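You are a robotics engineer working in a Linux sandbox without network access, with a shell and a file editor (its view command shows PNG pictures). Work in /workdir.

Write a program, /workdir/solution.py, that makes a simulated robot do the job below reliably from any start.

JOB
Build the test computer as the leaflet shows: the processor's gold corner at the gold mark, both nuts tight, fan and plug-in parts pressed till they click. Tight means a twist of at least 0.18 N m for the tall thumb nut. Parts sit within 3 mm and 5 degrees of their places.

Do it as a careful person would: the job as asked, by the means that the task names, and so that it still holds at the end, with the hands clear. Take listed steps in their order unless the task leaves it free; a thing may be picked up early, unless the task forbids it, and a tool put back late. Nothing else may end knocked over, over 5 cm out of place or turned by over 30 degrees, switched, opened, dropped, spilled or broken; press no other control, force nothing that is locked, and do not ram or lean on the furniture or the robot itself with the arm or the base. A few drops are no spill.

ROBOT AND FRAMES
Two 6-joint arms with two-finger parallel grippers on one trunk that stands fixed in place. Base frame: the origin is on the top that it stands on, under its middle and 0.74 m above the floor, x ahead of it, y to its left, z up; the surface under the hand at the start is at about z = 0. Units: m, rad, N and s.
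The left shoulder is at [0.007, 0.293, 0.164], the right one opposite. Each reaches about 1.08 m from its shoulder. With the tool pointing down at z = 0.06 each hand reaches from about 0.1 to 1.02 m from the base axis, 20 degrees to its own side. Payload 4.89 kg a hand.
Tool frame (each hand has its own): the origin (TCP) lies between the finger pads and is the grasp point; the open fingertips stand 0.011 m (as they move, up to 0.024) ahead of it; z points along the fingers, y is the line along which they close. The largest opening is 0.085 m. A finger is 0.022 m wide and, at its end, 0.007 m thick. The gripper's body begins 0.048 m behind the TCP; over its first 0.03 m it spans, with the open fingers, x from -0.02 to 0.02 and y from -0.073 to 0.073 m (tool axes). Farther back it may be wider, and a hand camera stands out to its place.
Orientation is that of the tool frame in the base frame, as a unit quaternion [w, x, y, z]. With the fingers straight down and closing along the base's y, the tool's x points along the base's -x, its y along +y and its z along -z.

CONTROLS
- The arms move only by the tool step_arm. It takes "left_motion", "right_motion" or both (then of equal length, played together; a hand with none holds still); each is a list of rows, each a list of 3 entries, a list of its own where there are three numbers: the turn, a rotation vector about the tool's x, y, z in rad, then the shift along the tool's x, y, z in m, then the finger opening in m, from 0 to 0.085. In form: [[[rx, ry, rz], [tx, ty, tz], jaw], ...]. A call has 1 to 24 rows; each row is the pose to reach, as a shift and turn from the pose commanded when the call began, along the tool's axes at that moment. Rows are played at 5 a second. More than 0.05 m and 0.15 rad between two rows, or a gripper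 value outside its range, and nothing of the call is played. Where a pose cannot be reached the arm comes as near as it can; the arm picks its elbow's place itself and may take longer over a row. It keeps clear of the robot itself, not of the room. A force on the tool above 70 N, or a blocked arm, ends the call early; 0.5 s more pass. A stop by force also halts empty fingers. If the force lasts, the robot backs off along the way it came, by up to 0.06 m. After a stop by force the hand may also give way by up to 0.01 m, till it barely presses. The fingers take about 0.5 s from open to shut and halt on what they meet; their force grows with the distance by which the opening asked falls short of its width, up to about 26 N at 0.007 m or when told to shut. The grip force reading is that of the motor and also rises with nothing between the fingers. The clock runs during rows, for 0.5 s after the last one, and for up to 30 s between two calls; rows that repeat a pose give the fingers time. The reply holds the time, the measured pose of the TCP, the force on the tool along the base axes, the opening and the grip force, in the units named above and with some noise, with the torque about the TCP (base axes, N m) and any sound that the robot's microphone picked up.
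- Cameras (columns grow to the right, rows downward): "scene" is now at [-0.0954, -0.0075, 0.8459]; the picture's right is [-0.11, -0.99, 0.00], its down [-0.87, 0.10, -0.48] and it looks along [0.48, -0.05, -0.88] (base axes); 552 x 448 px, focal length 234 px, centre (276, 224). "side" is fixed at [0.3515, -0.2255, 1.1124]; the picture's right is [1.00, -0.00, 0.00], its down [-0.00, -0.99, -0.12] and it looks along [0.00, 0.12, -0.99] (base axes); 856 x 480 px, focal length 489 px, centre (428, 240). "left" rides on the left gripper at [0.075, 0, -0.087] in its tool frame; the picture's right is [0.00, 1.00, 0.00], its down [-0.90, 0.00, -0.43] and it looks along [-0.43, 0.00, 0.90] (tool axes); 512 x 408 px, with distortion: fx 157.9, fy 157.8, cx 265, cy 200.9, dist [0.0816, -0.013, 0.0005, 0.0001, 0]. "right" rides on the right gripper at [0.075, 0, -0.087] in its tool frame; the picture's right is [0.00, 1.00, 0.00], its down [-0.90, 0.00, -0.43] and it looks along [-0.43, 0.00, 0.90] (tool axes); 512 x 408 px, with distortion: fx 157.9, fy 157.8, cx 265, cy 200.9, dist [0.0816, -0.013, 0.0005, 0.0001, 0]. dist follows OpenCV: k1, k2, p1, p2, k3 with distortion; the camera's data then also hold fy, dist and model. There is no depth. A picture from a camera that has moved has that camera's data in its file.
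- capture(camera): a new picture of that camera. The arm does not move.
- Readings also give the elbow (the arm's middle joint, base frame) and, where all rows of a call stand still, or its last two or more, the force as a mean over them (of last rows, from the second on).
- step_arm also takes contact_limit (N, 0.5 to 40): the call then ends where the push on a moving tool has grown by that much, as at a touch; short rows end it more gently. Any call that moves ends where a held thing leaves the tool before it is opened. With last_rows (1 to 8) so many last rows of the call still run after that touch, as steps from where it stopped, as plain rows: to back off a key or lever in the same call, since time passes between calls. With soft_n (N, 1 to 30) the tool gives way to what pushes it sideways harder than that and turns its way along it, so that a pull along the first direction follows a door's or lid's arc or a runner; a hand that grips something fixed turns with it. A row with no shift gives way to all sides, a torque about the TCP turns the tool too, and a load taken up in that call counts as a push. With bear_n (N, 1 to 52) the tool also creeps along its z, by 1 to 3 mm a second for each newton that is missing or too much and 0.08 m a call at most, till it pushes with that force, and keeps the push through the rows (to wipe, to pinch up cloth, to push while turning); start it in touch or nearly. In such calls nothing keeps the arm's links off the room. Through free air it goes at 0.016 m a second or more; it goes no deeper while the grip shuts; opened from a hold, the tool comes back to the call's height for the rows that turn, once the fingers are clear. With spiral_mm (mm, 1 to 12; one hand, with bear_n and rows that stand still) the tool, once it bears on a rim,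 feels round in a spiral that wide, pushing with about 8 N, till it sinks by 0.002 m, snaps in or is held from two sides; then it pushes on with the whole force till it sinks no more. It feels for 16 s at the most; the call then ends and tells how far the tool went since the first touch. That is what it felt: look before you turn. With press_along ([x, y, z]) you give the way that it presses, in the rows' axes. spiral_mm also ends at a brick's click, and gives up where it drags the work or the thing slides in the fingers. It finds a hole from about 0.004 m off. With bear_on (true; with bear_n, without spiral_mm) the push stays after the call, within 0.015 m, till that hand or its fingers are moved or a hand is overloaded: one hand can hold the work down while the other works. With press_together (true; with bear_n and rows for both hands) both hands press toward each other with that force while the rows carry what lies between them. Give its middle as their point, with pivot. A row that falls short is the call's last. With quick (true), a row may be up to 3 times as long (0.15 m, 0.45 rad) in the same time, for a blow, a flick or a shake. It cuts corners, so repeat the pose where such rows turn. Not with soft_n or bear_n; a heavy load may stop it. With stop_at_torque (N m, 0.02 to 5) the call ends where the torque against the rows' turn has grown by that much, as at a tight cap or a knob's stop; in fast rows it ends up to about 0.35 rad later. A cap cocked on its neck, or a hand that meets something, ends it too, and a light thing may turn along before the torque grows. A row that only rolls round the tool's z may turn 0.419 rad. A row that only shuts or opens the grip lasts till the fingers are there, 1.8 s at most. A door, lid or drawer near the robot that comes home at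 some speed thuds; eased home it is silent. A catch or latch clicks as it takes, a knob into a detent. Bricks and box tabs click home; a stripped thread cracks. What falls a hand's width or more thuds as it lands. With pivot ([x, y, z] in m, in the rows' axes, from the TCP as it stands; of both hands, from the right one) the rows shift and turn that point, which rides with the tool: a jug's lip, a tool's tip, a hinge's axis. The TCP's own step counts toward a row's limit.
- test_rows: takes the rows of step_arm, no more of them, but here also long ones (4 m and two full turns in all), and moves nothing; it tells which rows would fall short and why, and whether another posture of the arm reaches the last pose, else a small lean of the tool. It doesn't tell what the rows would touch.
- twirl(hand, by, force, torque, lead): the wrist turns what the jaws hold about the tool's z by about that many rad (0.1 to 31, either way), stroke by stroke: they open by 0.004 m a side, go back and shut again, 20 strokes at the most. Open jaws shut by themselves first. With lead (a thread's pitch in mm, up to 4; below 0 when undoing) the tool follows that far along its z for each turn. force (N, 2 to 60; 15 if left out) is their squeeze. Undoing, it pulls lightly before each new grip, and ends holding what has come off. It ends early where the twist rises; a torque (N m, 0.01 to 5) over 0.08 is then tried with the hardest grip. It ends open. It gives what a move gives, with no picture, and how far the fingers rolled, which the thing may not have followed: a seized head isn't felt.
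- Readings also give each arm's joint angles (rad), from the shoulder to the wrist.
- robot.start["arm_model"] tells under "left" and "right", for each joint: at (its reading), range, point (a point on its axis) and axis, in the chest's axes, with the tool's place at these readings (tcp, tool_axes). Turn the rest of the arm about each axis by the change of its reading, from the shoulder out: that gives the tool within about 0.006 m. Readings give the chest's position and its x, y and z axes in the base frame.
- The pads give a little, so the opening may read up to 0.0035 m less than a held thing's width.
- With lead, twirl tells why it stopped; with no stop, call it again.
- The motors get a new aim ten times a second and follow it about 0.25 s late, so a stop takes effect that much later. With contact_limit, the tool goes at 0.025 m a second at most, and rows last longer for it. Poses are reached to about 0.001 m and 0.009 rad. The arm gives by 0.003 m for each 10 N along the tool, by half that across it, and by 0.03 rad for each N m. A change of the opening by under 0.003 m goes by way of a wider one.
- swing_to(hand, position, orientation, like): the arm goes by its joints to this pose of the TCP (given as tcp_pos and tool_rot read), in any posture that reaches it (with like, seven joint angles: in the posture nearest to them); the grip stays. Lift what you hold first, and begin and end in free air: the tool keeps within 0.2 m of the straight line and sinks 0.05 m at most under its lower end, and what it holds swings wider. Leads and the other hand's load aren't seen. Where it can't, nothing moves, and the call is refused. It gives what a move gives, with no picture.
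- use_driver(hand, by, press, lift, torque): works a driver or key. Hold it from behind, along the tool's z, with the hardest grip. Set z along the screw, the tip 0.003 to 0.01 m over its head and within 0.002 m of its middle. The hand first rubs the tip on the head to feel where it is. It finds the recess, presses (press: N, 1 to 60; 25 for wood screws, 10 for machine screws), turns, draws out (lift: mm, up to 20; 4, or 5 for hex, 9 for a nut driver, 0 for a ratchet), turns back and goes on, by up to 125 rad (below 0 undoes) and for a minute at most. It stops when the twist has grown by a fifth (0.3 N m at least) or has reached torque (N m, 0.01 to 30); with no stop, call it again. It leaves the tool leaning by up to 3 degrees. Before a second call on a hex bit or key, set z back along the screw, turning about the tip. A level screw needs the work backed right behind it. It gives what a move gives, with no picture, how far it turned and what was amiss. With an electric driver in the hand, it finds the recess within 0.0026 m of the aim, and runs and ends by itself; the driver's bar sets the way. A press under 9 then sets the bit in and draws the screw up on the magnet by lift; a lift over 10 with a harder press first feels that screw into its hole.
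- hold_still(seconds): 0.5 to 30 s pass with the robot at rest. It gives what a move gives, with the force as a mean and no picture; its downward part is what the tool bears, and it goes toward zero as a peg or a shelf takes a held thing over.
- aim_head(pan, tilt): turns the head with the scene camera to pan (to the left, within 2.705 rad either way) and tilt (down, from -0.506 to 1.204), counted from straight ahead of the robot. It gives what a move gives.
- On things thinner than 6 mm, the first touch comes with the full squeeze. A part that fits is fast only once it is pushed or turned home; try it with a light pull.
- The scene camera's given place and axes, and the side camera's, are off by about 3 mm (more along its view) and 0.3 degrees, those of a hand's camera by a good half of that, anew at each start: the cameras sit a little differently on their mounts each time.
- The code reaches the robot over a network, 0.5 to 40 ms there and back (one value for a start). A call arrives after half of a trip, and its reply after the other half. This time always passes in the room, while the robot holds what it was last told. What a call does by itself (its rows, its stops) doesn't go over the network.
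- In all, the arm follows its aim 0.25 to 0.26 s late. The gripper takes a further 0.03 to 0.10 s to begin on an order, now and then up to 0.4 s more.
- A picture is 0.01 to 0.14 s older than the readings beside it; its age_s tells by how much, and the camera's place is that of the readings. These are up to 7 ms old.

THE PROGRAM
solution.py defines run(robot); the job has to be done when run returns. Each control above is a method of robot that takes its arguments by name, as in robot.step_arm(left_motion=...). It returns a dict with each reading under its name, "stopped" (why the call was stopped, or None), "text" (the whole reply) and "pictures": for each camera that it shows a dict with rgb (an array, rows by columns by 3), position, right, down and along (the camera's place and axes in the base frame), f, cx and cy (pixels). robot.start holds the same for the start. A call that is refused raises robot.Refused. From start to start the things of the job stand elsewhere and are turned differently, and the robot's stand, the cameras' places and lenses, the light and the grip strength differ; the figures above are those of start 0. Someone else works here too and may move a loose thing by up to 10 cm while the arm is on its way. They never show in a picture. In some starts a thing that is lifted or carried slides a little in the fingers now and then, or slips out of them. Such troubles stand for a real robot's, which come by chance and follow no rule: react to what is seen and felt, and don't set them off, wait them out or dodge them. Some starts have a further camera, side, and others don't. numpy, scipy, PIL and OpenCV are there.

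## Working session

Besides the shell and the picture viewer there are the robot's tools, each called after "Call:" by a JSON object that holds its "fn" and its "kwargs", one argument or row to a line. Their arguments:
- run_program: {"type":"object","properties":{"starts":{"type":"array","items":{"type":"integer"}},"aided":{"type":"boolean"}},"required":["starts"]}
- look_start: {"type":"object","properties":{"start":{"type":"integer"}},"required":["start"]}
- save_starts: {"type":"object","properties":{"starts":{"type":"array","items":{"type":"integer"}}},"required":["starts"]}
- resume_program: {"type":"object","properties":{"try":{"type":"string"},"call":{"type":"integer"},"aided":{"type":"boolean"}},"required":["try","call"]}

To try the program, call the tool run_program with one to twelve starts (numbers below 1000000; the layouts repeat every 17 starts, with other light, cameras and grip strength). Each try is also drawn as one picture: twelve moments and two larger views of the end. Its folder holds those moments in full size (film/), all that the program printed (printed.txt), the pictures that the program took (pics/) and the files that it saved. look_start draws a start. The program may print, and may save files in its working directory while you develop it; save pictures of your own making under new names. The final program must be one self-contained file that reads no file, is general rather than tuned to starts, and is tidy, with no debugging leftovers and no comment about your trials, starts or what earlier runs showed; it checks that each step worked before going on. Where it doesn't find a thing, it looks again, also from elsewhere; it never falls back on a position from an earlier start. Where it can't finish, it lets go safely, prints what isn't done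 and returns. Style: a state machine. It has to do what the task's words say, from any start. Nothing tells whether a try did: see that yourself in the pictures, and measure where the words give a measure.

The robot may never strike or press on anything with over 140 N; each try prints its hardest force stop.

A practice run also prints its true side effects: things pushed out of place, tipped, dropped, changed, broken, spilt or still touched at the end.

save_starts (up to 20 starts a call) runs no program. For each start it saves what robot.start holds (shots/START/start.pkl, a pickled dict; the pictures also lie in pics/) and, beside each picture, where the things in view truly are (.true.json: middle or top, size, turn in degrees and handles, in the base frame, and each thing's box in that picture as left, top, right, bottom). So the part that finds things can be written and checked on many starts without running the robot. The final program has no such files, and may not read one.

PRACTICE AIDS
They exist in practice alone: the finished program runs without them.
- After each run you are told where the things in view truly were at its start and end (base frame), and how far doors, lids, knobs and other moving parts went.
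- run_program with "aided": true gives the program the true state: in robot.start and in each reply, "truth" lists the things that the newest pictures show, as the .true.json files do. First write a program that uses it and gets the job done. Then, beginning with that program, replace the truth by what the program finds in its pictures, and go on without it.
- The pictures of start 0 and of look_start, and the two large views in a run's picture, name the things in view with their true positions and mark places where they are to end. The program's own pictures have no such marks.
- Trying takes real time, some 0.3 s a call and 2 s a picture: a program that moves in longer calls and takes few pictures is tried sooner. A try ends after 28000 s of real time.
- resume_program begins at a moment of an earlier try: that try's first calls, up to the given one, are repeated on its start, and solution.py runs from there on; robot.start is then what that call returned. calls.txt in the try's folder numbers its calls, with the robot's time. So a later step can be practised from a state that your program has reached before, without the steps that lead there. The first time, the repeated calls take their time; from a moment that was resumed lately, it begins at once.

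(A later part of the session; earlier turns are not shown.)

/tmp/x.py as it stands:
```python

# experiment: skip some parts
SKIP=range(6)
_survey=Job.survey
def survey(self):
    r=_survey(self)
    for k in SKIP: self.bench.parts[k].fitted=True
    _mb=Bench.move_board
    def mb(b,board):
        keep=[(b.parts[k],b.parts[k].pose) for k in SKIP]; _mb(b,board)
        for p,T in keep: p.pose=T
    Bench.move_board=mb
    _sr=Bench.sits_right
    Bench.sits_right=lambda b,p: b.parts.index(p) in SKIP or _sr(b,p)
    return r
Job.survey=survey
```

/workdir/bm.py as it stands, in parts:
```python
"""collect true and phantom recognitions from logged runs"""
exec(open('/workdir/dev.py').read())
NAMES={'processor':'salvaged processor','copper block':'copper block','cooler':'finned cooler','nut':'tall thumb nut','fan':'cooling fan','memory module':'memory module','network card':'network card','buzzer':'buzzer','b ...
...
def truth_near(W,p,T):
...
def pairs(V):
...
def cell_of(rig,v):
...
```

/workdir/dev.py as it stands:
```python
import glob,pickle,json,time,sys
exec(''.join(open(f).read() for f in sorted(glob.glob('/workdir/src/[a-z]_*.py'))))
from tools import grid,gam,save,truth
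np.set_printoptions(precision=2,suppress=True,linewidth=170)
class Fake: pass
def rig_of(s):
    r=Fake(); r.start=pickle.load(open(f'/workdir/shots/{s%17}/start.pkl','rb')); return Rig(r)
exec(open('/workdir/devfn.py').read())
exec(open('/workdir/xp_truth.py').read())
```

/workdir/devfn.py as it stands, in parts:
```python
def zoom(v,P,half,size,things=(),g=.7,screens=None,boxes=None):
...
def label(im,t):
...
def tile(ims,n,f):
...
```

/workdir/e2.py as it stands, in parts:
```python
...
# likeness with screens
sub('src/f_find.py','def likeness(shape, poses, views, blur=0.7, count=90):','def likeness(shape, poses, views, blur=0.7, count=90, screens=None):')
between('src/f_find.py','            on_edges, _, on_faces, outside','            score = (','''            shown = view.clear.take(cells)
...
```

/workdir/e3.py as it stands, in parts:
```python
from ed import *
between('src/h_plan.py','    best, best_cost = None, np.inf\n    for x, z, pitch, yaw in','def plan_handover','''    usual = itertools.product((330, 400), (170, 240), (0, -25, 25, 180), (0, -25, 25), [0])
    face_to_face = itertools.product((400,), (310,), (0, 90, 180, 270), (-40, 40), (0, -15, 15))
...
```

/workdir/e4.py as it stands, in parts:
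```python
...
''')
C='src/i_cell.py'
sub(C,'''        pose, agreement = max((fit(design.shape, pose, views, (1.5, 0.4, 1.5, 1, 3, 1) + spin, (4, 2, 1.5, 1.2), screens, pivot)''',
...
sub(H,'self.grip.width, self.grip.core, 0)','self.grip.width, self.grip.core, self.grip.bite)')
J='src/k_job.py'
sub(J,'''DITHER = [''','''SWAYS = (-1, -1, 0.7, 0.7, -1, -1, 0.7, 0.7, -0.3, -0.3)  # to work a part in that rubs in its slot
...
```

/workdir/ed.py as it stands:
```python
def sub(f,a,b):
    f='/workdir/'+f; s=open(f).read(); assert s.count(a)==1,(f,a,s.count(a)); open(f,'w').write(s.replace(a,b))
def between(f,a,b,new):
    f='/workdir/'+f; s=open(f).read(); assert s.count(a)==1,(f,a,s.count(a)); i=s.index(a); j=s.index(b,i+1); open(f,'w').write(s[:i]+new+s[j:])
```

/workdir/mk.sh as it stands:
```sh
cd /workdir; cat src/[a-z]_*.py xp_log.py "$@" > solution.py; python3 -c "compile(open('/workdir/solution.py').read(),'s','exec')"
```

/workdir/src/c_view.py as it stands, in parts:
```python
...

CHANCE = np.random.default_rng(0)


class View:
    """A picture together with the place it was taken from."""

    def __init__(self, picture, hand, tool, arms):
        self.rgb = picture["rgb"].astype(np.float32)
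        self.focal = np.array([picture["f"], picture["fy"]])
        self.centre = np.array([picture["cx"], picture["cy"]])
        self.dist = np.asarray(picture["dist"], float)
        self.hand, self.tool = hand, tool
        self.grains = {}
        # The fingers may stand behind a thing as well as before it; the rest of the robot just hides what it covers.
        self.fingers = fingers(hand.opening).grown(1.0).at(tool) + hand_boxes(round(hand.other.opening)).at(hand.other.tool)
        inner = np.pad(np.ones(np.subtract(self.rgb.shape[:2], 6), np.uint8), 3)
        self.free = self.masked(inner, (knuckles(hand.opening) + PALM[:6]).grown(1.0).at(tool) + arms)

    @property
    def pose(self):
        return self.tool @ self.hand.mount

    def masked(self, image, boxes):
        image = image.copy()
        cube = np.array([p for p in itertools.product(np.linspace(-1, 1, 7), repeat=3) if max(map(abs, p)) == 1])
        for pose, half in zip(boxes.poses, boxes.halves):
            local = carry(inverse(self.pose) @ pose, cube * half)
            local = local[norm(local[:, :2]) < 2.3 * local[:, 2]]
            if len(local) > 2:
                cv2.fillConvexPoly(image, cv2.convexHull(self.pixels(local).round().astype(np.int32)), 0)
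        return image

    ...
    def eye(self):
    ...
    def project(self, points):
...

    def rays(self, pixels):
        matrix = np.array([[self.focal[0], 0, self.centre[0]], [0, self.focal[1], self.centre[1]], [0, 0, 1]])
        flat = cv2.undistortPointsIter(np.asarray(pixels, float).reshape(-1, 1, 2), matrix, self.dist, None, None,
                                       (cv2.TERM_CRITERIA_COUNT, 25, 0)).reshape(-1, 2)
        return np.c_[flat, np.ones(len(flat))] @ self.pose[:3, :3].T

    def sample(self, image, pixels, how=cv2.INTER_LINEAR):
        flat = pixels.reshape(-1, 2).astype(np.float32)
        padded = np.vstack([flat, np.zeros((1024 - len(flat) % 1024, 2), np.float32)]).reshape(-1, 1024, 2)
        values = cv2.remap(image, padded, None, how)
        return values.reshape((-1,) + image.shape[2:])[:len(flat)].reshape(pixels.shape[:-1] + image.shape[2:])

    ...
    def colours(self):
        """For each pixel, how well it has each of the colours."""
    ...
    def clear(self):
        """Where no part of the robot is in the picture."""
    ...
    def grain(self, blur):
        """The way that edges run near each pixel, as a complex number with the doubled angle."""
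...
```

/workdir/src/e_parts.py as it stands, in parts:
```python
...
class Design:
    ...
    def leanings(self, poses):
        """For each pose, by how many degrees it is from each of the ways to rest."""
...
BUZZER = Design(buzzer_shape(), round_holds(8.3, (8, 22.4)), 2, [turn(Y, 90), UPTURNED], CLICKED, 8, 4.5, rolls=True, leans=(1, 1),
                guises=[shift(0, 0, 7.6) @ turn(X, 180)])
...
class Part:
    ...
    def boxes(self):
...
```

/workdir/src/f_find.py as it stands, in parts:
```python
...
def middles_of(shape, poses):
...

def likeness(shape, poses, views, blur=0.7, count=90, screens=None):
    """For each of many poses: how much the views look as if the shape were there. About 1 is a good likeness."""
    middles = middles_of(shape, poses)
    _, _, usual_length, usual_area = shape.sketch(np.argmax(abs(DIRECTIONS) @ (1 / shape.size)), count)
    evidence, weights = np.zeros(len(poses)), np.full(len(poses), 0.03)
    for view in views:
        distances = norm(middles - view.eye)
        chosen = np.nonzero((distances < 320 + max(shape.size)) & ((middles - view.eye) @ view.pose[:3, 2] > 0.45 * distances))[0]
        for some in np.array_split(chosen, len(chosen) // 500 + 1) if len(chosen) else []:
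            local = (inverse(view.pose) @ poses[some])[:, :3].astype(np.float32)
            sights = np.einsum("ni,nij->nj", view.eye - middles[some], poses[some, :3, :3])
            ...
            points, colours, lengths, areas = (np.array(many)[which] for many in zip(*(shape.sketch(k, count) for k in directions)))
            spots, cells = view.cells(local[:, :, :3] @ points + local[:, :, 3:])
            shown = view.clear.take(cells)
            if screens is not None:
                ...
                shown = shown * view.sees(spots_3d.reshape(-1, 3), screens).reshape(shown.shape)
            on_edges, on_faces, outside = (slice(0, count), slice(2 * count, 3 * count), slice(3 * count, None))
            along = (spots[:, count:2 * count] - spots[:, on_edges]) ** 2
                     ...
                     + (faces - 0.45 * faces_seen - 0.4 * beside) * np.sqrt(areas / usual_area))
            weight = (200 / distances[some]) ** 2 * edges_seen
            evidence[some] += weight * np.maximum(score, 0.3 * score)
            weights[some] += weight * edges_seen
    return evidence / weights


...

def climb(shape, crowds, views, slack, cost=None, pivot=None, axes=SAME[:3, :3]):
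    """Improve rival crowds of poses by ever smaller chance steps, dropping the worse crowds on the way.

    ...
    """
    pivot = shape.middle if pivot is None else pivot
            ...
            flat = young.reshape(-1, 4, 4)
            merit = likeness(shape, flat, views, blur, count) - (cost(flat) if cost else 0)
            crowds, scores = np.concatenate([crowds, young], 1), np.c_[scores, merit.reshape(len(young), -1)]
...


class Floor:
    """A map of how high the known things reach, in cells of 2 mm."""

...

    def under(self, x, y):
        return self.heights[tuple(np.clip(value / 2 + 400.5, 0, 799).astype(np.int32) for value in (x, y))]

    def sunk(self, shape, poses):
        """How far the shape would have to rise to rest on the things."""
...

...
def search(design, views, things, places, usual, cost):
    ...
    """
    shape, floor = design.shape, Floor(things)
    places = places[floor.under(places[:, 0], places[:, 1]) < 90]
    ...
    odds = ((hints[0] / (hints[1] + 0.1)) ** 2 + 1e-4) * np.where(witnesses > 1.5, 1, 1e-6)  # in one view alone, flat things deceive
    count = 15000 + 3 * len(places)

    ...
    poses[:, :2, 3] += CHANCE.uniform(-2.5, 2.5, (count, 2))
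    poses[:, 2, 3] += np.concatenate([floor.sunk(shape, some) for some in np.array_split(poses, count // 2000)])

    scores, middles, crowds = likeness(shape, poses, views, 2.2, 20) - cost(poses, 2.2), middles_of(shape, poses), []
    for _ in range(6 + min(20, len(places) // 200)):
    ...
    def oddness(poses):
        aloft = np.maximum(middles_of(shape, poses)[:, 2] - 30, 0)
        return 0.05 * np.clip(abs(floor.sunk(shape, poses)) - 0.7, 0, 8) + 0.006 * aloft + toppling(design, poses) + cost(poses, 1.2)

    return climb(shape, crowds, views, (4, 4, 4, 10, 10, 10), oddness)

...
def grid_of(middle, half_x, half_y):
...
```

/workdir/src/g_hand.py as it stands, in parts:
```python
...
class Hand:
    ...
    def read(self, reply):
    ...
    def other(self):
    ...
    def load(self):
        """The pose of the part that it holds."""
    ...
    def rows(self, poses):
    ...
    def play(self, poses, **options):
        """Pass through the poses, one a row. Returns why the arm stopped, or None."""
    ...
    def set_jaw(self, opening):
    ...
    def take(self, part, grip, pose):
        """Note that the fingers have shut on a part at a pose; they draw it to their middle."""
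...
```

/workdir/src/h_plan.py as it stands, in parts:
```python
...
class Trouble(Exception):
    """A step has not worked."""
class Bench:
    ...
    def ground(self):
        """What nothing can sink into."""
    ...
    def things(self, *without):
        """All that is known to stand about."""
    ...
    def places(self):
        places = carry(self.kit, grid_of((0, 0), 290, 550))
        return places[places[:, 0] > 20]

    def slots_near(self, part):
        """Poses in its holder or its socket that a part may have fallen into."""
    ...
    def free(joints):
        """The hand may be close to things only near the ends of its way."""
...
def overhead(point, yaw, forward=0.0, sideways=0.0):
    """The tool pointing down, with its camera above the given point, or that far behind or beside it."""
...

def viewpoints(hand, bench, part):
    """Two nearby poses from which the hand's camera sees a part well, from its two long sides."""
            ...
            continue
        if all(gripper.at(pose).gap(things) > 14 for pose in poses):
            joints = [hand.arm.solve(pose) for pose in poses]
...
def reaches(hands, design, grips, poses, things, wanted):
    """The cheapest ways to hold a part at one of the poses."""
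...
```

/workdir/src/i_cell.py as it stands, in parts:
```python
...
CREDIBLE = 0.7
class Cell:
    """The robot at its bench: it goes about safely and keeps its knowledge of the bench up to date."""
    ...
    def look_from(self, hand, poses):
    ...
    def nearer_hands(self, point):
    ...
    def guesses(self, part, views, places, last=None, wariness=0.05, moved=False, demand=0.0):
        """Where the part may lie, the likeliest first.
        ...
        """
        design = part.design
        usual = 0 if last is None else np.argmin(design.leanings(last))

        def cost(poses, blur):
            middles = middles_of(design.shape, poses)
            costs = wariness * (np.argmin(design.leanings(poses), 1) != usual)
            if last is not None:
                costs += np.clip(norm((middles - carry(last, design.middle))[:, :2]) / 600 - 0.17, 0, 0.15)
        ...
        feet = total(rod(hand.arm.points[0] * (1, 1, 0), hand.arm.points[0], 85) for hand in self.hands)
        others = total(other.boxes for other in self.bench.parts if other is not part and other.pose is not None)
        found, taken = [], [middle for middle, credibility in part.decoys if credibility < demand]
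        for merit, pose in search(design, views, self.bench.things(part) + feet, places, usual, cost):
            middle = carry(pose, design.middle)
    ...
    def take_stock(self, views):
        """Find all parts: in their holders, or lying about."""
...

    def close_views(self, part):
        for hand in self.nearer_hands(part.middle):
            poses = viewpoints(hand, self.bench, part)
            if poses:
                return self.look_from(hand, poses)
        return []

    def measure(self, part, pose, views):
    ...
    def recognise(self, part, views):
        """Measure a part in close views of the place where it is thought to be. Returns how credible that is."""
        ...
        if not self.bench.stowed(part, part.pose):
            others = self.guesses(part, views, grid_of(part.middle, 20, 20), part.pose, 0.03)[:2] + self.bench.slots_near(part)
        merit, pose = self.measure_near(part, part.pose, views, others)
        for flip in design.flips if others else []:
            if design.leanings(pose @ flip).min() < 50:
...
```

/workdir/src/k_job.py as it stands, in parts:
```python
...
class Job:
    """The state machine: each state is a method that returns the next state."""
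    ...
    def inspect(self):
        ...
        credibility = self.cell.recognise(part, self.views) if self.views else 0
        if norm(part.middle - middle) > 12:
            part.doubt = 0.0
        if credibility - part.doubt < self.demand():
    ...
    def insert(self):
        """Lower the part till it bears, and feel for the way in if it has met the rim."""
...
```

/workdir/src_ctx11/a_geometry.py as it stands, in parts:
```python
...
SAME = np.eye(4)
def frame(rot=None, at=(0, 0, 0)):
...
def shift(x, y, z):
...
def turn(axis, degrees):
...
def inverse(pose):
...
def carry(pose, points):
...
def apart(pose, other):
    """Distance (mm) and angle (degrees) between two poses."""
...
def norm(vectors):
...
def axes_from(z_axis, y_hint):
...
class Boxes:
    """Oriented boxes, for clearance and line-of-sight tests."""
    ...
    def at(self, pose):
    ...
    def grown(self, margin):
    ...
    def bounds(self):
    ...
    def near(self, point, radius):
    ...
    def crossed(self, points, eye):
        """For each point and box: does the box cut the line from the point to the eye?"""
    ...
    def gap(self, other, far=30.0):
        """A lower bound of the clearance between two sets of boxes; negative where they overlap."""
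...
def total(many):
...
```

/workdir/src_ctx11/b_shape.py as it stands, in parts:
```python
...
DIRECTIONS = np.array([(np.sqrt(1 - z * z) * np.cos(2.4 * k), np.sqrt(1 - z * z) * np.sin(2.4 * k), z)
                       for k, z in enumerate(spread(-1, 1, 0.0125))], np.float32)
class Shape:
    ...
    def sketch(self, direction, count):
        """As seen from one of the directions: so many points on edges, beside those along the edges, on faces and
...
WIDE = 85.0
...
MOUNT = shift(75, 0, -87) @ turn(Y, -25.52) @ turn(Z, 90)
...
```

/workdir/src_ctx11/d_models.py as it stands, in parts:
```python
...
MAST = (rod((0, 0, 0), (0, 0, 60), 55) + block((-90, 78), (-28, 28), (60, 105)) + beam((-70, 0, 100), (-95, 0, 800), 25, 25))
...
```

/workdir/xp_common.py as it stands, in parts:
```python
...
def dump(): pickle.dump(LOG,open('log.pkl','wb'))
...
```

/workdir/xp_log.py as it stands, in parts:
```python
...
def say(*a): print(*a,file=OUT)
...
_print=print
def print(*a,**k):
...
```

```bash
cd /workdir && cat > /tmp/e.py <<'E'
import sys; sys.path.insert(0,'/workdir')
from ed import *
between('src/c_view.py','    def masked(self','    @property\n    def eye','''    def outlines(self, boxes):
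        """The pose, half size and outline in the picture of each box that is in view."""
        for pose, half in zip(boxes.poses, boxes.halves):
            local = carry(inverse(self.pose) @ pose, CUBE * half)
            local = local[norm(local[:, :2]) < 2.3 * local[:, 2]]
            if len(local) > 2:
                yield pose, half, cv2.convexHull(self.pixels(local).round().astype(np.int32))

    def masked(self, image, boxes):
        image = image.copy()
        for _, _, outline in self.outlines(boxes):
            cv2.fillConvexPoly(image, outline, 0)
        return image

    def depths(self, boxes):
        """For each pixel, how far along the view the nearest of the boxes is; those that lie flat on the bench hide nothing."""
        if not np.array_equal(self.screens.poses, boxes.poses):
            self.screens, self.screen_depths = boxes, np.full(self.free.shape, 1e4, np.float32)
            rays = pixel_rays(self.free.shape, *self.focal, *self.centre, *self.dist)
            for pose, half, outline in self.outlines(boxes[(boxes.bounds()[1][:, 2] > 10) & (boxes.halves.max(1) < 400)]):
                low, high = np.maximum(outline.min((0, 1)), 0), np.maximum(outline.max((0, 1)) + 1, 0)
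                patch, local = np.s_[low[1]:high[1], low[0]:high[0]], inverse(pose) @ self.pose
                ways = np.einsum("ij,jyx->iyx", local[:3, :3].astype(np.float32), rays[:, patch[0], patch[1]]) + 1e-9
                first, second = ((side * half - local[:3, 3]).astype(np.float32)[:, None, None] / ways for side in (-1, 1))
                enter, leave = np.minimum(first, second).max(0), np.maximum(first, second).min(0)
                np.minimum(self.screen_depths[patch], enter, out=self.screen_depths[patch], where=(enter < leave) & (enter > 0))
        return self.screen_depths

''')
between('src/c_view.py','    def rays(self','    def sample(self','')
sub('src/c_view.py','''CHANCE = np.random.default_rng(0)

''','''CHANCE = np.random.default_rng(0)
CUBE = np.array([point for point in itertools.product(np.linspace(-1, 1, 7), repeat=3) if max(map(abs, point)) == 1])


@functools.lru_cache(maxsize=None)
def pixel_rays(size, fx, fy, cx, cy, *dist):
    """Three pictures with the x, y and z of each pixel's ray in the camera's frame."""
    pixels = np.indices(size, float)[::-1].reshape(2, -1).T.reshape(-1, 1, 2)
    flat = cv2.undistortPointsIter(pixels, np.array([[fx, 0, cx], [0, fy, cy], [0, 0, 1]]), np.array(dist), None, None,
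                                   (cv2.TERM_CRITERIA_COUNT, 15, 0))
    return np.array([*flat.T.reshape(2, *size), np.ones(size)], np.float32)

''')
sub('src/c_view.py','''        self.grains = {}
''','''        self.grains, self.screens, self.screen_depths = {}, Boxes(), np.full(self.rgb.shape[:2], 1e4, np.float32)
''')
between('src/f_find.py','def likeness(','            local = (inverse','''def in_range(shape, points, views):
    """For each view and point: does the view count? Distant ones do only where there are few near ones."""
    ways = points - np.array([view.eye for view in views])[:, None]
    distances = norm(ways)
    distances[np.einsum("vpi,vi->vp", ways, [view.pose[:3, 2] for view in views]) < 0.45 * distances] = np.inf
    return distances <= np.clip(np.sort(distances, 0)[:4][-1], 320 + max(shape.size), 470)


def likeness(shape, poses, views, blur=0.7, count=90, screens=None):
    """For each of many poses: how much the views look as if the shape were there. About 1 is a good likeness."""
    middles = middles_of(shape, poses)
    _, _, usual_length, usual_area = shape.sketch(np.argmax(abs(DIRECTIONS) @ (1 / shape.size)), count)
    evidence, weights, best_seen = np.zeros(len(poses)), np.full(len(poses), 0.03), np.zeros(len(poses))
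    for view, counts in zip(views, in_range(shape, middles, views)):
        chosen = np.nonzero(counts)[0]
        for some in np.array_split(chosen, len(chosen) // 500 + 1) if len(chosen) else []:
''')
between('src/f_find.py','            spots, cells = view.cells','            on_edges, on_faces','''            points = local[:, :, :3] @ points + local[:, :, 3:]
            spots, cells = view.cells(points)
            shown = view.clear.take(cells)
            if screens is not None:
                shown = shown * (points[:, 2] < view.depths(screens).take(cells) + 2)
''')
sub('src/f_find.py','''            weight = (200 / distances[some]) ** 2 * edges_seen
''','''            weight = (200 / norm(middles[some] - view.eye)) ** 2 * edges_seen
''')
sub('src/f_find.py','''    return evidence / weights
''','''            best_seen[some] = np.maximum(best_seen[some], edges_seen)
    return evidence / weights * np.minimum(1, best_seen / 0.35)
''')
sub('src/f_find.py','def climb(shape, crowds, views, slack, cost=None, pivot=None, axes=SAME[:3, :3]):','def climb(shape, crowds, views, slack, cost=None, screens=None, pivot=None, axes=SAME[:3, :3]):')
sub('src/f_find.py','likeness(shape, flat, views, blur, count) -','likeness(shape, flat, views, blur, count, screens) -')
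between('src/f_find.py','    """A map of how high','    def under(self','''    """A map of how high the known things reach, in cells of 2 mm; without overhangs that leave the given headroom."""

    def __init__(self, things, headroom=np.inf):
        self.heights = np.zeros((800, 800), np.float32)
        for corners in sorted(things.corners(), key=lambda corners: corners[:, 2].max()):
            if corners[:, 2].min() < 75 and corners[:, 2].max() > 0:
                outline = cv2.convexHull((corners[:, 1::-1] / 2 + 400).round().astype(np.int32))
                covered = cv2.fillConvexPoly(np.zeros(self.heights.shape, np.uint8), outline, 1) > 0
                self.heights[covered & (self.heights > corners[:, 2].min() - headroom)] = corners[:, 2].max()
        self.heights = cv2.erode(self.heights, np.ones((3, 3)))

''')
between('src/f_find.py','    shape, floor = design.shape, Floor(things)','    count = 15000','''    shape = design.shape
    floor, roofs = Floor(things, min(shape.size)), Floor(things)
    places = places[floor.under(places[:, 0], places[:, 1]) < 90]
    middles = places + (floor.under(places[:, 0], places[:, 1]) + 0.6 * min(shape.size))[:, None] * Z
    hints, witnesses = np.zeros((2, len(places))), np.zeros(len(places))
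    for view, counts in zip(views, in_range(shape, middles, views)):
        busy = np.minimum(1, 6 * cv2.blur(abs(view.grain(0.7)), (21, 21)))
        tinted = np.minimum(1, 2 * cv2.blur(view.colours[..., shape.colour].astype(np.float32), (11, 11)))
        layers = np.dstack([busy * tinted, view.clear, cv2.erode(view.clear, np.ones((15, 15)))]).astype(np.float32)
        values = view.sample(layers, view.project(middles)).T
        hints += values[:2] * (200 / norm(middles - view.eye)) ** 3
        witnesses += values[2] * counts
    odds = ((hints[0] / (hints[1] + 0.1)) ** 2 + 1e-4) * np.where(witnesses > 1.5, 1, 1e-6)  # in one view alone, flat things deceive
''')
sub('src/f_find.py','''    poses[:, 2, 3] += np.concatenate([floor.sunk(shape, some) for some in np.array_split(poses, count // 2000)])

    scores, middles, crowds = likeness(shape, poses, views, 2.2, 20) -''','''    poses[:, 2, 3] += np.concatenate([ground.sunk(shape, some) for some, ground
                                      in zip(np.array_split(poses, count // 2000), itertools.cycle((floor, roofs, floor)))])

    scores, middles, crowds = likeness(shape, poses, views, 2.2, 20, things) -''')
sub('src/f_find.py','''        return 0.05 * np.clip(abs(floor.sunk(shape, poses)) - 0.7, 0, 8) + 0.006''','''        unsupported = np.minimum(abs(floor.sunk(shape, poses)), abs(roofs.sunk(shape, poses)))
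        return 0.05 * np.clip(unsupported - 0.7, 0, 8) + 0.006''')
sub('src/f_find.py','(4, 4, 4, 10, 10, 10), oddness)','(4, 4, 4, 10, 10, 10), oddness, things)')
sub('src/h_plan.py','''        return places[places[:, 0] > 20]
''','''        return places[places[:, 0] > 20]
''')
sub('src/i_cell.py','''        others = total(other.boxes for other in self.bench.parts if other is not part and other.pose is not None)
''','''        others = total(other.boxes for other in self.bench.parts if other is not part and other.pose is not None)
        places = places[Floor(MAST).under(places[:, 0], places[:, 1]) == 0]
''')
E
python3 /tmp/e.py; cat > bs.py <<'E'
"""take_stock benchmark"""
exec(open('/workdir/bm.py').read().split("if __name__")[0])
_s=search; R={}
def search(design,*a):
    r=_s(design,*a); R[design]=r; return r
for run in sys.argv[1:]:
    V,rig,d=load(run); W=[v for v in V if v.tag.startswith('survey')][2:]; cell=cell_of(rig,V[len(W)+2]); b=cell.bench; b.board=b.kit
    for p in b.parts: p.fitted=False
    t=time.time(); cell.take_stock(W); out=[]
    for p in b.parts:
        if p.holder is None:
            c=[(m,truth_near(W,p,T)[0],T) for m,T in R[p.design]]; w=max([x for x in c if x[1]>25],key=lambda x:x[0],default=(0,0,SAME))
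            out.append('%s %s %.2f/%.2f'%(p.name[:3],'NONE' if p.pose is None else '%.0f'%truth_near(W,p,p.pose)[0],max([x[0] for x in c if x[1]<25],default=0),w[0])+(str(carry(inverse(b.kit)@w[2],p.design.middle).round(0)) if p.design is BUZZER else ''))
    print(run,*out,'%.0fs'%(time.time()-t),flush=True)
E
export OMP_NUM_THREADS=1 OPENBLAS_NUM_THREADS=1; (timeout 570 python3 bs.py sv{0,1,2,3,4,5,6,7,8} > /tmp/o1 2>&1 & timeout 570 python3 bs.py sv{9,10,11,12,13,14,15,16} > /tmp/o2 2>&1; wait); cat /tmp/o1 /tmp/o2 | cut -c1-200 | head -30
```

```text
sv0 coo 1 0.75/0.37 nut 0 0.70/0.45 nut 1 0.70/0.45 fan 1 1.09/-0.07 net 1 1.00/0.06 buz 1 0.66/0.27[-301.   47.   68.] bat 1 0.91/0.00 53s
sv1 coo 1 0.59/0.23 nut 1 0.74/0.50 nut 0 0.74/0.50 fan 1 1.33/0.03 net 1 0.95/0.18 buz 8 0.68/0.43[ 73. 407.  22.] bat 1 0.94/0.27 29s
sv2 coo 5 0.50/0.27 nut 1 0.63/0.52 nut 0 0.63/0.52 fan 1 1.32/0.04 net 0 1.11/0.22 buz 1 0.85/0.37[-63. 349.  43.] bat 1 0.90/0.21 29s
sv3 coo 5 0.47/0.27 nut 0 0.65/0.42 nut 1 0.65/0.42 fan 1 1.10/-0.08 net 1 0.93/0.03 buz 1 0.53/0.32[-304.   46.   68.] bat 2 0.87/0.32 37s
sv4 coo 1 0.69/0.24 nut 1 0.68/0.47 nut 1 0.68/0.47 fan 1 1.13/-0.07 net 1 1.15/0.00 buz 0 0.85/0.33[-225.  -44.  103.] bat 1 1.00/0.00 36s
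sv5 coo 1 0.89/0.31 nut 1 0.72/0.49 nut 1 0.72/0.49 fan 1 1.20/-0.03 net 1 1.13/0.00 buz 1 0.96/0.25[-206.   -1.   68.] bat 1 1.25/0.15 39s
sv6 coo 1 0.57/0.30 nut 0 0.68/0.44 nut 0 0.68/0.44 fan 2 1.13/-0.01 net 1 1.02/0.10 buz 0 0.78/0.45[-287.  116.   90.] bat 1 1.09/0.00 49s
sv7 coo 1 0.72/0.30 nut 1 0.78/0.38 nut 1 0.78/0.38 fan 1 1.10/0.03 net 1 0.98/0.08 buz 0 0.80/0.40[ -6. 412.  32.] bat 1 1.03/0.00 49s
sv8 coo 1 0.67/0.26 nut 1 0.70/0.41 nut 0 0.70/0.41 fan 1 1.17/-0.00 net 0 1.13/0.17 buz 7 0.72/0.46[-298. -115.   70.] bat 1 0.95/0.00 47s
sv9 coo 0 0.68/0.27 nut 1 0.60/0.54 nut 0 0.60/0.54 fan 1 1.16/-0.01 net 1 1.19/0.14 buz 1 1.01/0.32[ 57. 426.  23.] bat 0 0.92/0.00 51s
sv10 coo 0 0.79/0.25 nut 0 0.73/0.44 nut 0 0.73/0.44 fan 2 1.11/-0.02 net 0 0.63/0.19 buz 1 0.94/0.53[ 55. 378.  34.] bat 0 0.93/0.31 30s
sv11 coo 0 0.98/0.27 nut 0 0.71/0.50 nut 0 0.71/0.50 fan 1 1.20/-0.02 net 0 1.05/0.00 buz 7 0.96/0.25[-227.  -41.  110.] bat 1 1.30/0.00 41s
sv12 coo 1 0.68/0.29 nut 1 0.75/0.41 nut 1 0.75/0.41 fan 2 1.18/-0.02 net 0 1.01/0.10 buz 2 0.59/0.49[-255.   -4.   68.] bat 1 1.09/0.00 32s
sv13 coo 1 0.77/0.25 nut 1 0.71/0.46 nut 1 0.71/0.46 fan 1 1.25/-0.00 net 1 0.93/0.00 buz 1 0.71/0.43[ 27. 417.  24.] bat 1 1.01/0.23 43s
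sv14 coo 1 0.81/0.26 nut 0 0.72/0.51 nut 0 0.72/0.51 fan 2 1.39/0.02 net 1 1.05/0.04 buz 1 1.02/0.51[ 16. 312.  42.] bat 1 0.98/0.00 46s
sv15 coo 1 0.78/0.31 nut 1 0.69/0.44 nut 1 0.69/0.44 fan 1 1.13/0.14 net 1 0.81/0.06 buz 1 0.88/0.36[  3. 381.  32.] bat 1 0.85/0.00 44s
sv16 coo 1 0.97/0.27 nut 0 0.56/0.46 nut 1 0.56/0.46 fan 1 1.28/-0.04 net 0 0.90/0.14 buz 496 0.00/0.32[-276.  113.   90.] bat 1 1.01/0.00 44s
```

```bash
cd /workdir && cat > a9.py <<'E'
exec(open('/workdir/bm.py').read().split("if __name__")[0])
V,rig,d=load('sv16'); W=V[2:-1]; cell=cell_of(rig,V[-1]); p=cell.bench.parts[11]; p.pose=None
P=np.array([537,105,8.]); shape=BUZZER.shape
G=cell.guesses(p,W,grid_of(P,20,20)); print([carry(T,shape.middle) for T in G])
T=turn(Z,4)@turn(Y,90); T=shift(*P-carry(T,shape.middle))@T
things=cell.bench.things(p)
for v,c in zip(W,in_range(shape,P[None],W)):
    if c[0]: print(v.eye.round(0),norm(v.eye-P).round(0),'clear',v.sample(v.clear,v.project(P[None])),v.sample(cv2.erode(v.clear,np.ones((15,15))),v.project(P[None])),v.project(P[None]),[likeness(shape,T[None],[v],b,90,things)[0].round(2) for b in (2.2,1.2,.7)])
print([likeness(shape,T[None],W,b,90,things)[0].round(2) for b in (2.2,1.2,.7)])
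print(np.array([v.eye for v in W]).round(0))
E
python3 a9.py
```

```text
[array([539.08, 105.87,  11.69])]
[295. -87. 192.] 359.0 clear [0] [0] [[383.35 286.71]] [np.float64(0.0), np.float64(0.0), np.float64(0.0)]
[438. -39. 258.] 305.0 clear [0] [0] [[370.02 -53.7 ]] [np.float64(0.0), np.float64(0.0), np.float64(0.0)]
[436. 165. 257.] 275.0 clear [1] [1] [[329.34 166.72]] [np.float64(0.47), np.float64(0.57), np.float64(0.64)]
[296. -84. 190.] 356.0 clear [0] [0] [[382.18 288.18]] [np.float64(0.0), np.float64(0.0), np.float64(0.0)]
[np.float64(0.47), np.float64(0.57), np.float64(0.64)]
[[ 326. -147.  191.]
 [ 295.  -87.  192.]
 [ 328.  -27.  191.]
 [ 438.  -39.  258.]
 [ 276.   63.  258.]
 [ 436.  165.  257.]
 [ 276.  263.  258.]
 [ 436.  363.  258.]
 [ 328.  -27.  188.]
 [ 296.  -84.  190.]
 [ 327. -144.  190.]
 [ 277. -135.  256.]
 [ 438. -233.  254.]
 [ 277. -334.  253.]
 [ 440. -435.  254.]
 [ 321. -533.  254.]]
```

```bash
cd /workdir && cat > /tmp/e.py <<'E'
import sys; sys.path.insert(0,'/workdir')
from ed import *
between('src/f_find.py','    """For each view and point: does the view count?','\n\ndef likeness','''    """For each view and point: does the view count? Distant ones do only where few near ones are clear."""
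    local = np.array([carry(inverse(view.pose), points) for view in views])
    distances = np.where(local[..., 2] > 0.45 * norm(local), norm(local), np.inf)
    clear = [view.clear.take(view.cells(some)[1]) for view, some in zip(views, local)]
    return distances <= np.clip(np.sort(np.where(clear, distances, np.inf), 0)[:3][-1], 320 + max(shape.size), 470)
''')
E
python3 /tmp/e.py; export OMP_NUM_THREADS=1 OPENBLAS_NUM_THREADS=1; (timeout 570 python3 bs.py sv{0,1,2,3,4,5,6,7,8} > /tmp/o1 2>&1 & timeout 570 python3 bs.py sv{9,10,11,12,13,14,15,16} > /tmp/o2 2>&1; wait); cat /tmp/o1 /tmp/o2 | sed 's/fan.*net/net/; s/bat.* / /' | cut -c1-200 | head -30
```

```text
sv0 coo 1 0.75/0.37 nut 1 0.71/0.43 nut 1 0.71/0.43 net 1 0.96/0.17 buz 0 0.66/0.32[-271.  114.  101.]  50s
sv1 coo 1 0.59/0.25 nut 1 0.75/0.52 nut 0 0.75/0.52 net 1 0.95/0.00 buz 8 0.64/0.40[ 72. 406.  23.]  39s
sv2 coo 5 0.51/0.25 nut 0 0.62/0.60 nut 0 0.62/0.60 net 1 1.09/0.11 buz 1 0.85/0.39[-18. 352.  41.]  41s
sv3 coo 5 0.43/0.24 nut 1 0.67/0.46 nut 1 0.67/0.46 net 1 0.92/0.16 buz 1 0.51/0.37[ 40. 359.  45.]  45s
sv4 coo 0 0.69/0.28 nut 0 0.68/0.48 nut 0 0.68/0.48 net 1 1.15/0.00 buz 1 0.85/0.26[-229.  -48.  104.]  38s
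sv5 coo 1 0.86/0.28 nut 1 0.73/0.51 nut 0 0.73/0.51 net 1 1.13/0.10 buz 1 0.96/0.21[ 14. 381.  47.]  34s
sv6 coo 1 0.63/0.28 nut 0 0.68/0.58 nut 0 0.68/0.58 net 1 1.02/0.13 buz 2 0.78/0.31[-304.   47.   68.]  44s
sv7 coo 1 0.73/0.30 nut 1 0.79/0.39 nut 1 0.79/0.39 net 1 0.98/0.00 buz 0 0.78/0.33[-300.   46.   68.]  45s
sv8 coo 1 0.68/0.27 nut 1 0.70/0.35 nut 1 0.70/0.35 net 0 1.14/0.10 buz 1 0.81/0.38[-298. -113.   69.]  46s
sv9 coo 0 0.68/0.31 nut 1 0.60/0.49 nut 0 0.60/0.49 net 1 1.19/0.05 buz 1 1.00/0.31[-305.   46.   68.]  52s
sv10 coo 0 0.79/0.26 nut 0 0.74/0.44 nut 1 0.74/0.44 net 0 0.64/0.17 buz 1 0.94/0.22[ -43. -289.   15.]  43s
sv11 coo 1 0.99/0.23 nut 0 0.70/0.54 nut 0 0.70/0.54 net 1 1.05/0.12 buz 8 0.96/0.26[-227.  -41.  111.]  45s
sv12 coo 1 0.66/0.29 nut 1 0.75/0.58 nut 1 0.75/0.58 net 1 1.01/0.16 buz 1 0.61/0.50[-256.   -4.   68.]  44s
sv13 coo 1 0.78/0.24 nut 1 0.71/0.46 nut 1 0.71/0.46 net 1 0.92/0.00 buz 1 0.70/0.45[ 34. 445.  26.]  46s
sv14 coo 0 0.83/0.22 nut 1 0.71/0.49 nut 1 0.71/0.49 net 0 1.06/0.11 buz 1 1.03/0.52[ 15. 311.  43.]  40s
sv15 coo 1 0.77/0.30 nut 0 0.67/0.51 nut 0 0.67/0.51 net 0 0.83/0.06 buz 1 0.87/0.34[ -1. 389.  33.]  40s
sv16 coo 1 0.96/0.30 nut 0 0.57/0.53 nut 0 0.57/0.53 net 0 0.89/0.09 buz 8 0.80/0.32[ 21. 339.  46.]  43s
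```

```bash
cd /workdir && cat > /tmp/e.py <<'E'
import sys; sys.path.insert(0,'/workdir')
from ed import *
sub('src/i_cell.py','''        places = places[Floor(MAST).under(places[:, 0], places[:, 1]) == 0]
''','')
sub('src/i_cell.py','''            costs = wariness * (np.argmin(design.leanings(poses), 1) != usual)
''','''            costs = wariness * (np.argmin(design.leanings(poses), 1) != usual) + (mast.under(*middles.T[:2]) > 0)
''')
sub('src/i_cell.py','''        design = part.design
        usual = 0 if''','''        design, mast = part.design, Floor(MAST)
        usual = 0 if''')
E
python3 /tmp/e.py; cat > a9.py <<'E'
exec(open('/workdir/bm.py').read().split("if __name__")[0])
V,rig,d=load('022_start15'); first=[v for v in V if v.tag.startswith('survey')][2:]
P=np.array([353,-6,28.]); shape=BUZZER.shape
def N(*ns): return [v for v in V if v.log['n'] in ns]
for W in (N(653,655,658,660),N(677,680,683,685)):
    cell=cell_of(rig,W[0]); cell.first_views=first; p=cell.bench.parts[11]; p.pose=None; p.origin=np.array([448,452,9.]); last=shift(277,-15,80); t=time.time()
    G=cell.guesses(p,W,grid_of(last[:3,3],180,180),last,.08,True); print([(carry(T,shape.middle).round(0),T[:3,2].round(1),likeness(shape,T[None],W,screens=cell.bench.things()).round(2)) for T in G],time.time()-t)
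for W in (N(687,689),N(663,665),N(665,689)):
    p.pose=G[0]; t=time.time(); c=cell.recognise(p,W); print(c,p.middle,p.pose[:3,2],time.time()-t)
pickle.dump(p.pose,open('/tmp/bz.pkl','wb'))
print(viewpoints(rig.left,cell.bench,p))
tile([label(zoom(v,P,35,280,[(shape,p.pose)],screens=cell.bench.things(p)),str(v.log['n'])) for v in N(665,689,677,655)],4,'a.png')
print([desc for desc in [(w.hand.side,round(w.grip.cost+w.cost,1),w.tool[:3,2].round(1),w.grip.bite) for w in reaches(rig.hands,BUZZER,BUZZER.grips,[p.pose],cell.bench.things(p),5)][:5]])
E
python3 a9.py
```

```text
[(array([400.,  59.,  29.]), array([0.9, 0. , 0.4]), array([0.67])), (array([352.,   0.,  29.]), array([-0.3, -0.9,  0.1]), array([0.55]))] 11.593498468399048
[(array([352.,   0.,  30.]), array([-0.4, -0.9,  0.2]), array([0.57]))] 6.897856950759888
0.6831366148181881 [352.3   -8.05  26.7 ] [-0.9   0.44 -0.  ] 2.127307176589966
0.5201150683855978 [346.12  -2.17  29.41] [ 0.89 -0.45  0.02] 2.31728196144104
0.5232764390494896 [371.99  19.66  97.08] [ 0.52 -0.25 -0.82] 1.6164863109588623
[array([[ -1.  ,   0.  ,   0.  , 421.99],
       [  0.  ,   1.  ,   0.  , -40.34],
       [ -0.  ,   0.  ,  -1.  , 153.91],
       [  0.  ,   0.  ,   0.  ,   1.  ]]), array([[ -1.  ,   0.  ,   0.  , 421.99],
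       [  0.  ,   1.  ,   0.  ,  79.66],
       [ -0.  ,   0.  ,  -1.  , 153.91],
       [  0.  ,   0.  ,   0.  ,   1.  ]])]
[('left', np.float64(9.5), array([ 0.5, -0.2, -0.8]), np.float64(8.2)), ('right', np.float64(9.9), array([ 0.5, -0.2, -0.8]), np.float64(8.2)), ('right', np.float64(9.9), array([ 0.5, -0.2, -0.8]), np.float64(8.2)), ('left', np.float64(9.9), array([ 0.5, -0.2, -0.8]), np.float64(8.2)), ('left', np.float64(10.0), array([ 0.3, -0.1, -1. ]), np.float64(8.732327851038331))]
```

View /workdir/v/a.png

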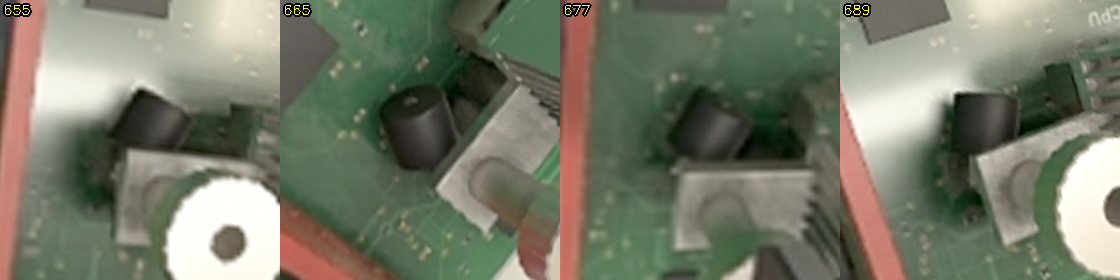

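```bash
cd /workdir && cat > /tmp/e.py <<'E'
import sys; sys.path.insert(0,'/workdir')
from ed import *
between('src/h_plan.py','def viewpoints(','        if all(gripper.at(pose).gap(things)','''def viewpoints(hand, bench, part, earlier):
    """Two nearby poses from which the hand's camera sees a part well, from its two long sides and not as in the earlier views."""
    point, top, shape = part.middle, part.top, part.design.shape
    things, gripper = bench.things() + hand.other.home_body, hand.gripper(WIDE)
    points = carry(part.pose, shape.edges[::len(shape.edges) // 40, :3])
    screens = (bench.things(part) + hand.other.home_body).near(point, 200).grown(-1)
    points = np.r_[points[points[:, 2] > point[2]], [point + (top - point[2]) * Z]]

    @functools.lru_cache(maxsize=None)
    def hidden(*eye):
        return screens.crossed(points, eye).any(1).mean() + sum(max(0, 0.5 - norm(view.eye - eye) / 150) for view in earlier)

    best, best_cost = None, np.inf
    for yaw, lift, forward, offset in itertools.product(range(0, 360, 30), (45, 70, 100), (25, -15, 65), (0, -45, 45)):
        cost = 0.5 * lift + 0.3 * abs(offset) + 0.15 * abs(forward - 25) + 10 * (forward > 25)
        poses = [overhead((*point[:2], top + lift), yaw, forward, offset + side) for side in (-60, 60)]
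        cost += 0.06 * apart(poses[0], hand.aim)[1] + 0.25 * abs(poses[0][:3, 1] @ part.pose[:3, :3]) @ part.design.size
        if cost < best_cost:
            cost += 90 * sum(hidden(*(pose @ hand.mount)[:3, 3]) for pose in poses)
        if cost > best_cost:
            continue
''')
sub('src/i_cell.py','''    def close_views(self, part):
        for hand in self.nearer_hands(part.middle):
            poses = viewpoints(hand, self.bench, part)
            if poses:
                return self.look_from(hand, poses)
        return []
''','''    def close_views(self, part, earlier=()):
        for hand in self.nearer_hands(part.middle):
            views = self.look_from(hand, viewpoints(hand, self.bench, part, earlier) or [])
            if views:
                return views
        return []
''')
sub('src/i_cell.py','''            others = self.guesses(part, views, grid_of(part.middle, 20, 20), part.pose, 0.03)[:2] + self.bench.slots_near(part)
''','''            others = self.guesses(part, views, grid_of(part.middle, 20, 20), part.pose, 0.03)
            others = [pose for pose in others if norm(carry(pose, design.middle) - part.middle) < 45][:2] + self.bench.slots_near(part)
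''')
sub('src/k_job.py','''        if norm(part.middle - middle) > 12:
''','''        if 0.3 < credibility < CREDIBLE + 0.05:
            self.views += self.cell.close_views(part, self.views)
            credibility = self.cell.recognise(part, self.views)
        if norm(part.middle - middle) > 12:
''')
E
python3 /tmp/e.py; cat xp7.py | head -50; cat > a9.py <<'E'
exec(open('/workdir/bm.py').read().split("if __name__")[0])
V,rig,d=load('022_start15'); first=[v for v in V if v.tag.startswith('survey')][2:]
P=np.array([353,-6,28.]); shape=BUZZER.shape
def N(*ns): return [v for v in V if v.log['n'] in ns]
W=N(677); cell=cell_of(rig,W[0]); p=cell.bench.parts[11]
G=shift(352,0,30)@frame(axes_from([-.4,-.9,.2],Z))@shift(*-shape.middle)
for W in (N(665,689),N(663,665,687,689),N(665,689,655,677)):
    p.pose=G; t=time.time(); c=cell.recognise(p,W); print(c,p.middle,p.pose[:3,2],time.time()-t)
t=time.time(); print([(T@MOUNT)[:3,3]-P for T in viewpoints(rig.left,cell.bench,p,[])],time.time()-t)
print([(T@MOUNT)[:3,3]-P for T in viewpoints(rig.left,cell.bench,p,N(665,689))],[v.eye-P for v in N(665,689)])
for W in pairs(V)[:14]:
    cell=cell_of(rig,W[0]); p=next(p for p in cell.bench.parts if p.name==W[0].tag[8:]); t=time.time()
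    print(p.name,[(v.eye-p.middle).round(0) for v in W],[((T@MOUNT)[:3,3]-p.middle).round(0) for T in viewpoints(W[0].hand,cell.bench,p,[])],'%.1f'%(time.time()-t))
E
python3 a9.py
```

```text
def run(robot):
    rig=Rig(robot)
    for h in rig.hands: print(h.side,h.joints.round(3).tolist(),h.tool[:3,3],robot.start[h.side+'_elbow'])
    robot.aim_head(pan=0.5,tilt=1.0); robot.capture(camera='scene'); robot.capture(camera='right')
0.6172721210123205 [351.26  -1.11  31.94] [-0.35 -0.83 -0.43] 2.3428616523742676
0.7695103275773004 [353.42  -5.28  28.56] [-0.9   0.44 -0.  ] 2.9742472171783447
0.7581836764847052 [353.46  -5.3   28.97] [-0.91  0.41 -0.04] 2.828252077102661
[array([-73.69, -77.73, 142.5 ]), array([-13.69,  26.19, 142.5 ])] 0.6132473945617676
[array([-73.69, -77.73, 142.5 ]), array([-13.69,  26.19, 142.5 ])] [array([-107.65,  -13.62,  144.48]), array([-23.89, -53.17, 151.61])]
processor [array([-26.,  60., 134.]), array([-25., -59., 136.])] [array([-25., -60., 134.]), array([-25.,  60., 134.])] 0.1
copper block [array([-25., -61., 137.]), array([-24.,  60., 136.])] [array([-25., -60., 136.]), array([-25.,  60., 136.])] 0.1
copper block [array([-24.,  59., 142.]), array([-27., -60., 143.])] [array([-25., -60., 143.]), array([-25.,  60., 143.])] 0.1
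cooler [array([-53., -39., 155.]), array([  8.,  63., 155.])] [array([-52., -39., 154.]), array([  8.,  64., 154.])] 0.1
nut 1 [array([ 59.,  26., 152.]), array([-61.,  27., 151.])] [array([-52., -39., 152.]), array([  8.,  64., 152.])] 0.1
nut 2 [array([ 64.,  -7., 151.]), array([-41.,  54., 152.])] [array([-64.,  -8., 151.]), array([ 39.,  52., 151.])] 0.1
fan [array([-53., -39., 144.]), array([  7.,  64., 144.])] [array([-52., -39., 145.]), array([  8.,  64., 145.])] 0.1
memory module 1 [array([-26.,  64., 150.]), array([-26., -59., 151.])] [array([-25., -60., 149.]), array([-25.,  60., 149.])] 0.1
memory module 2 [array([-27.,  62., 151.]), array([-24., -59., 151.])] [array([-25., -60., 149.]), array([-25.,  60., 149.])] 0.1
memory module 3 [array([-26.,  58., 151.]), array([-24., -59., 150.])] [array([-25., -60., 149.]), array([-25.,  60., 149.])] 0.1
memory module 4 [array([-27.,  60., 150.]), array([-26., -62., 152.])] [array([-25., -60., 149.]), array([-25.,  60., 149.])] 0.1
network card [array([  8.,  66., 144.]), array([-49., -40., 144.])] [array([-52., -39., 141.]), array([  8.,  64., 141.])] 0.1
buzzer [array([-63.,  27., 140.]), array([ 60.,  24., 142.])] [array([-60.,  25., 141.]), array([ 60.,  25., 141.])] 0.2
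buzzer [array([ 40.,  53., 144.]), array([-66.,  -7., 143.])] [array([-64.,  -8., 142.]), array([ 39.,  52., 142.])] 0.1
```

```bash
cd /workdir && cat > xp_drop.py <<'E'


# ======== experiment: every part is dropped once on its way ========
RNG=np.random.default_rng(int(time.time()*1e3)%100000+os.getpid()); DROPS={}; WANT=%s
_follow=Cell.follow
def follow(self,hand,rows):
    st=TAG[0].split()[0]; p=hand.part; j=self.rig.job
    if p and not hand.other.part and st in('carry_over','hand_over','show') and DROPS.get(p.name,0)<WANT.get(j.bench.parts.index(p),0) and len(rows)>3 and (st=='carry_over' or RNG.random()<.35):
        DROPS[p.name]=DROPS.get(p.name,0)+1
        k=int(len(rows)*RNG.uniform(.45,1)); hand.play(rows[:max(k-2,1)]); hand.jaw=min(WIDE,hand.opening+7); hand.play(rows[max(k-2,1):k+1]); hand.set_jaw(0)
        say('   INJECT',p.name,carry(inverse(j.bench.board),hand.load[:3,3]).round(0)); j.troubles-=1
        raise Trouble('injected drop')
    return _follow(self,hand,rows)
Cell.follow=follow
_gu=Job.give_up
def give_up2(self):
    _gu(self); say('   GIVEUP',self.part.name); _print('GIVEUP',self.part.name); self.part.fitted=True; self.reviews=9
    for h in self.cell.hands: h.part=None
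    return self.next_part if self.bench.parts.index(self.part)>2 else self.finish
Job.give_up=give_up2
_p2=print
def print(*a,**k):
    if 'injected' in str(a): return say('!!',*a)
    _p2(*a,**k)
E
sed 's/%s/{k:1+(k==11) for k in range(14)}/' xp_drop.py > /tmp/x.py; sh mk.sh; export OMP_NUM_THREADS=1 OPENBLAS_NUM_THREADS=1; timeout 500 python3 fake.py 3 2>&1 | head -20 | cut -c1-200;  sh mk.sh /tmp/x.py
```

```text
The test computer is built.
3 sim 705 pics 134 cpu 47
```

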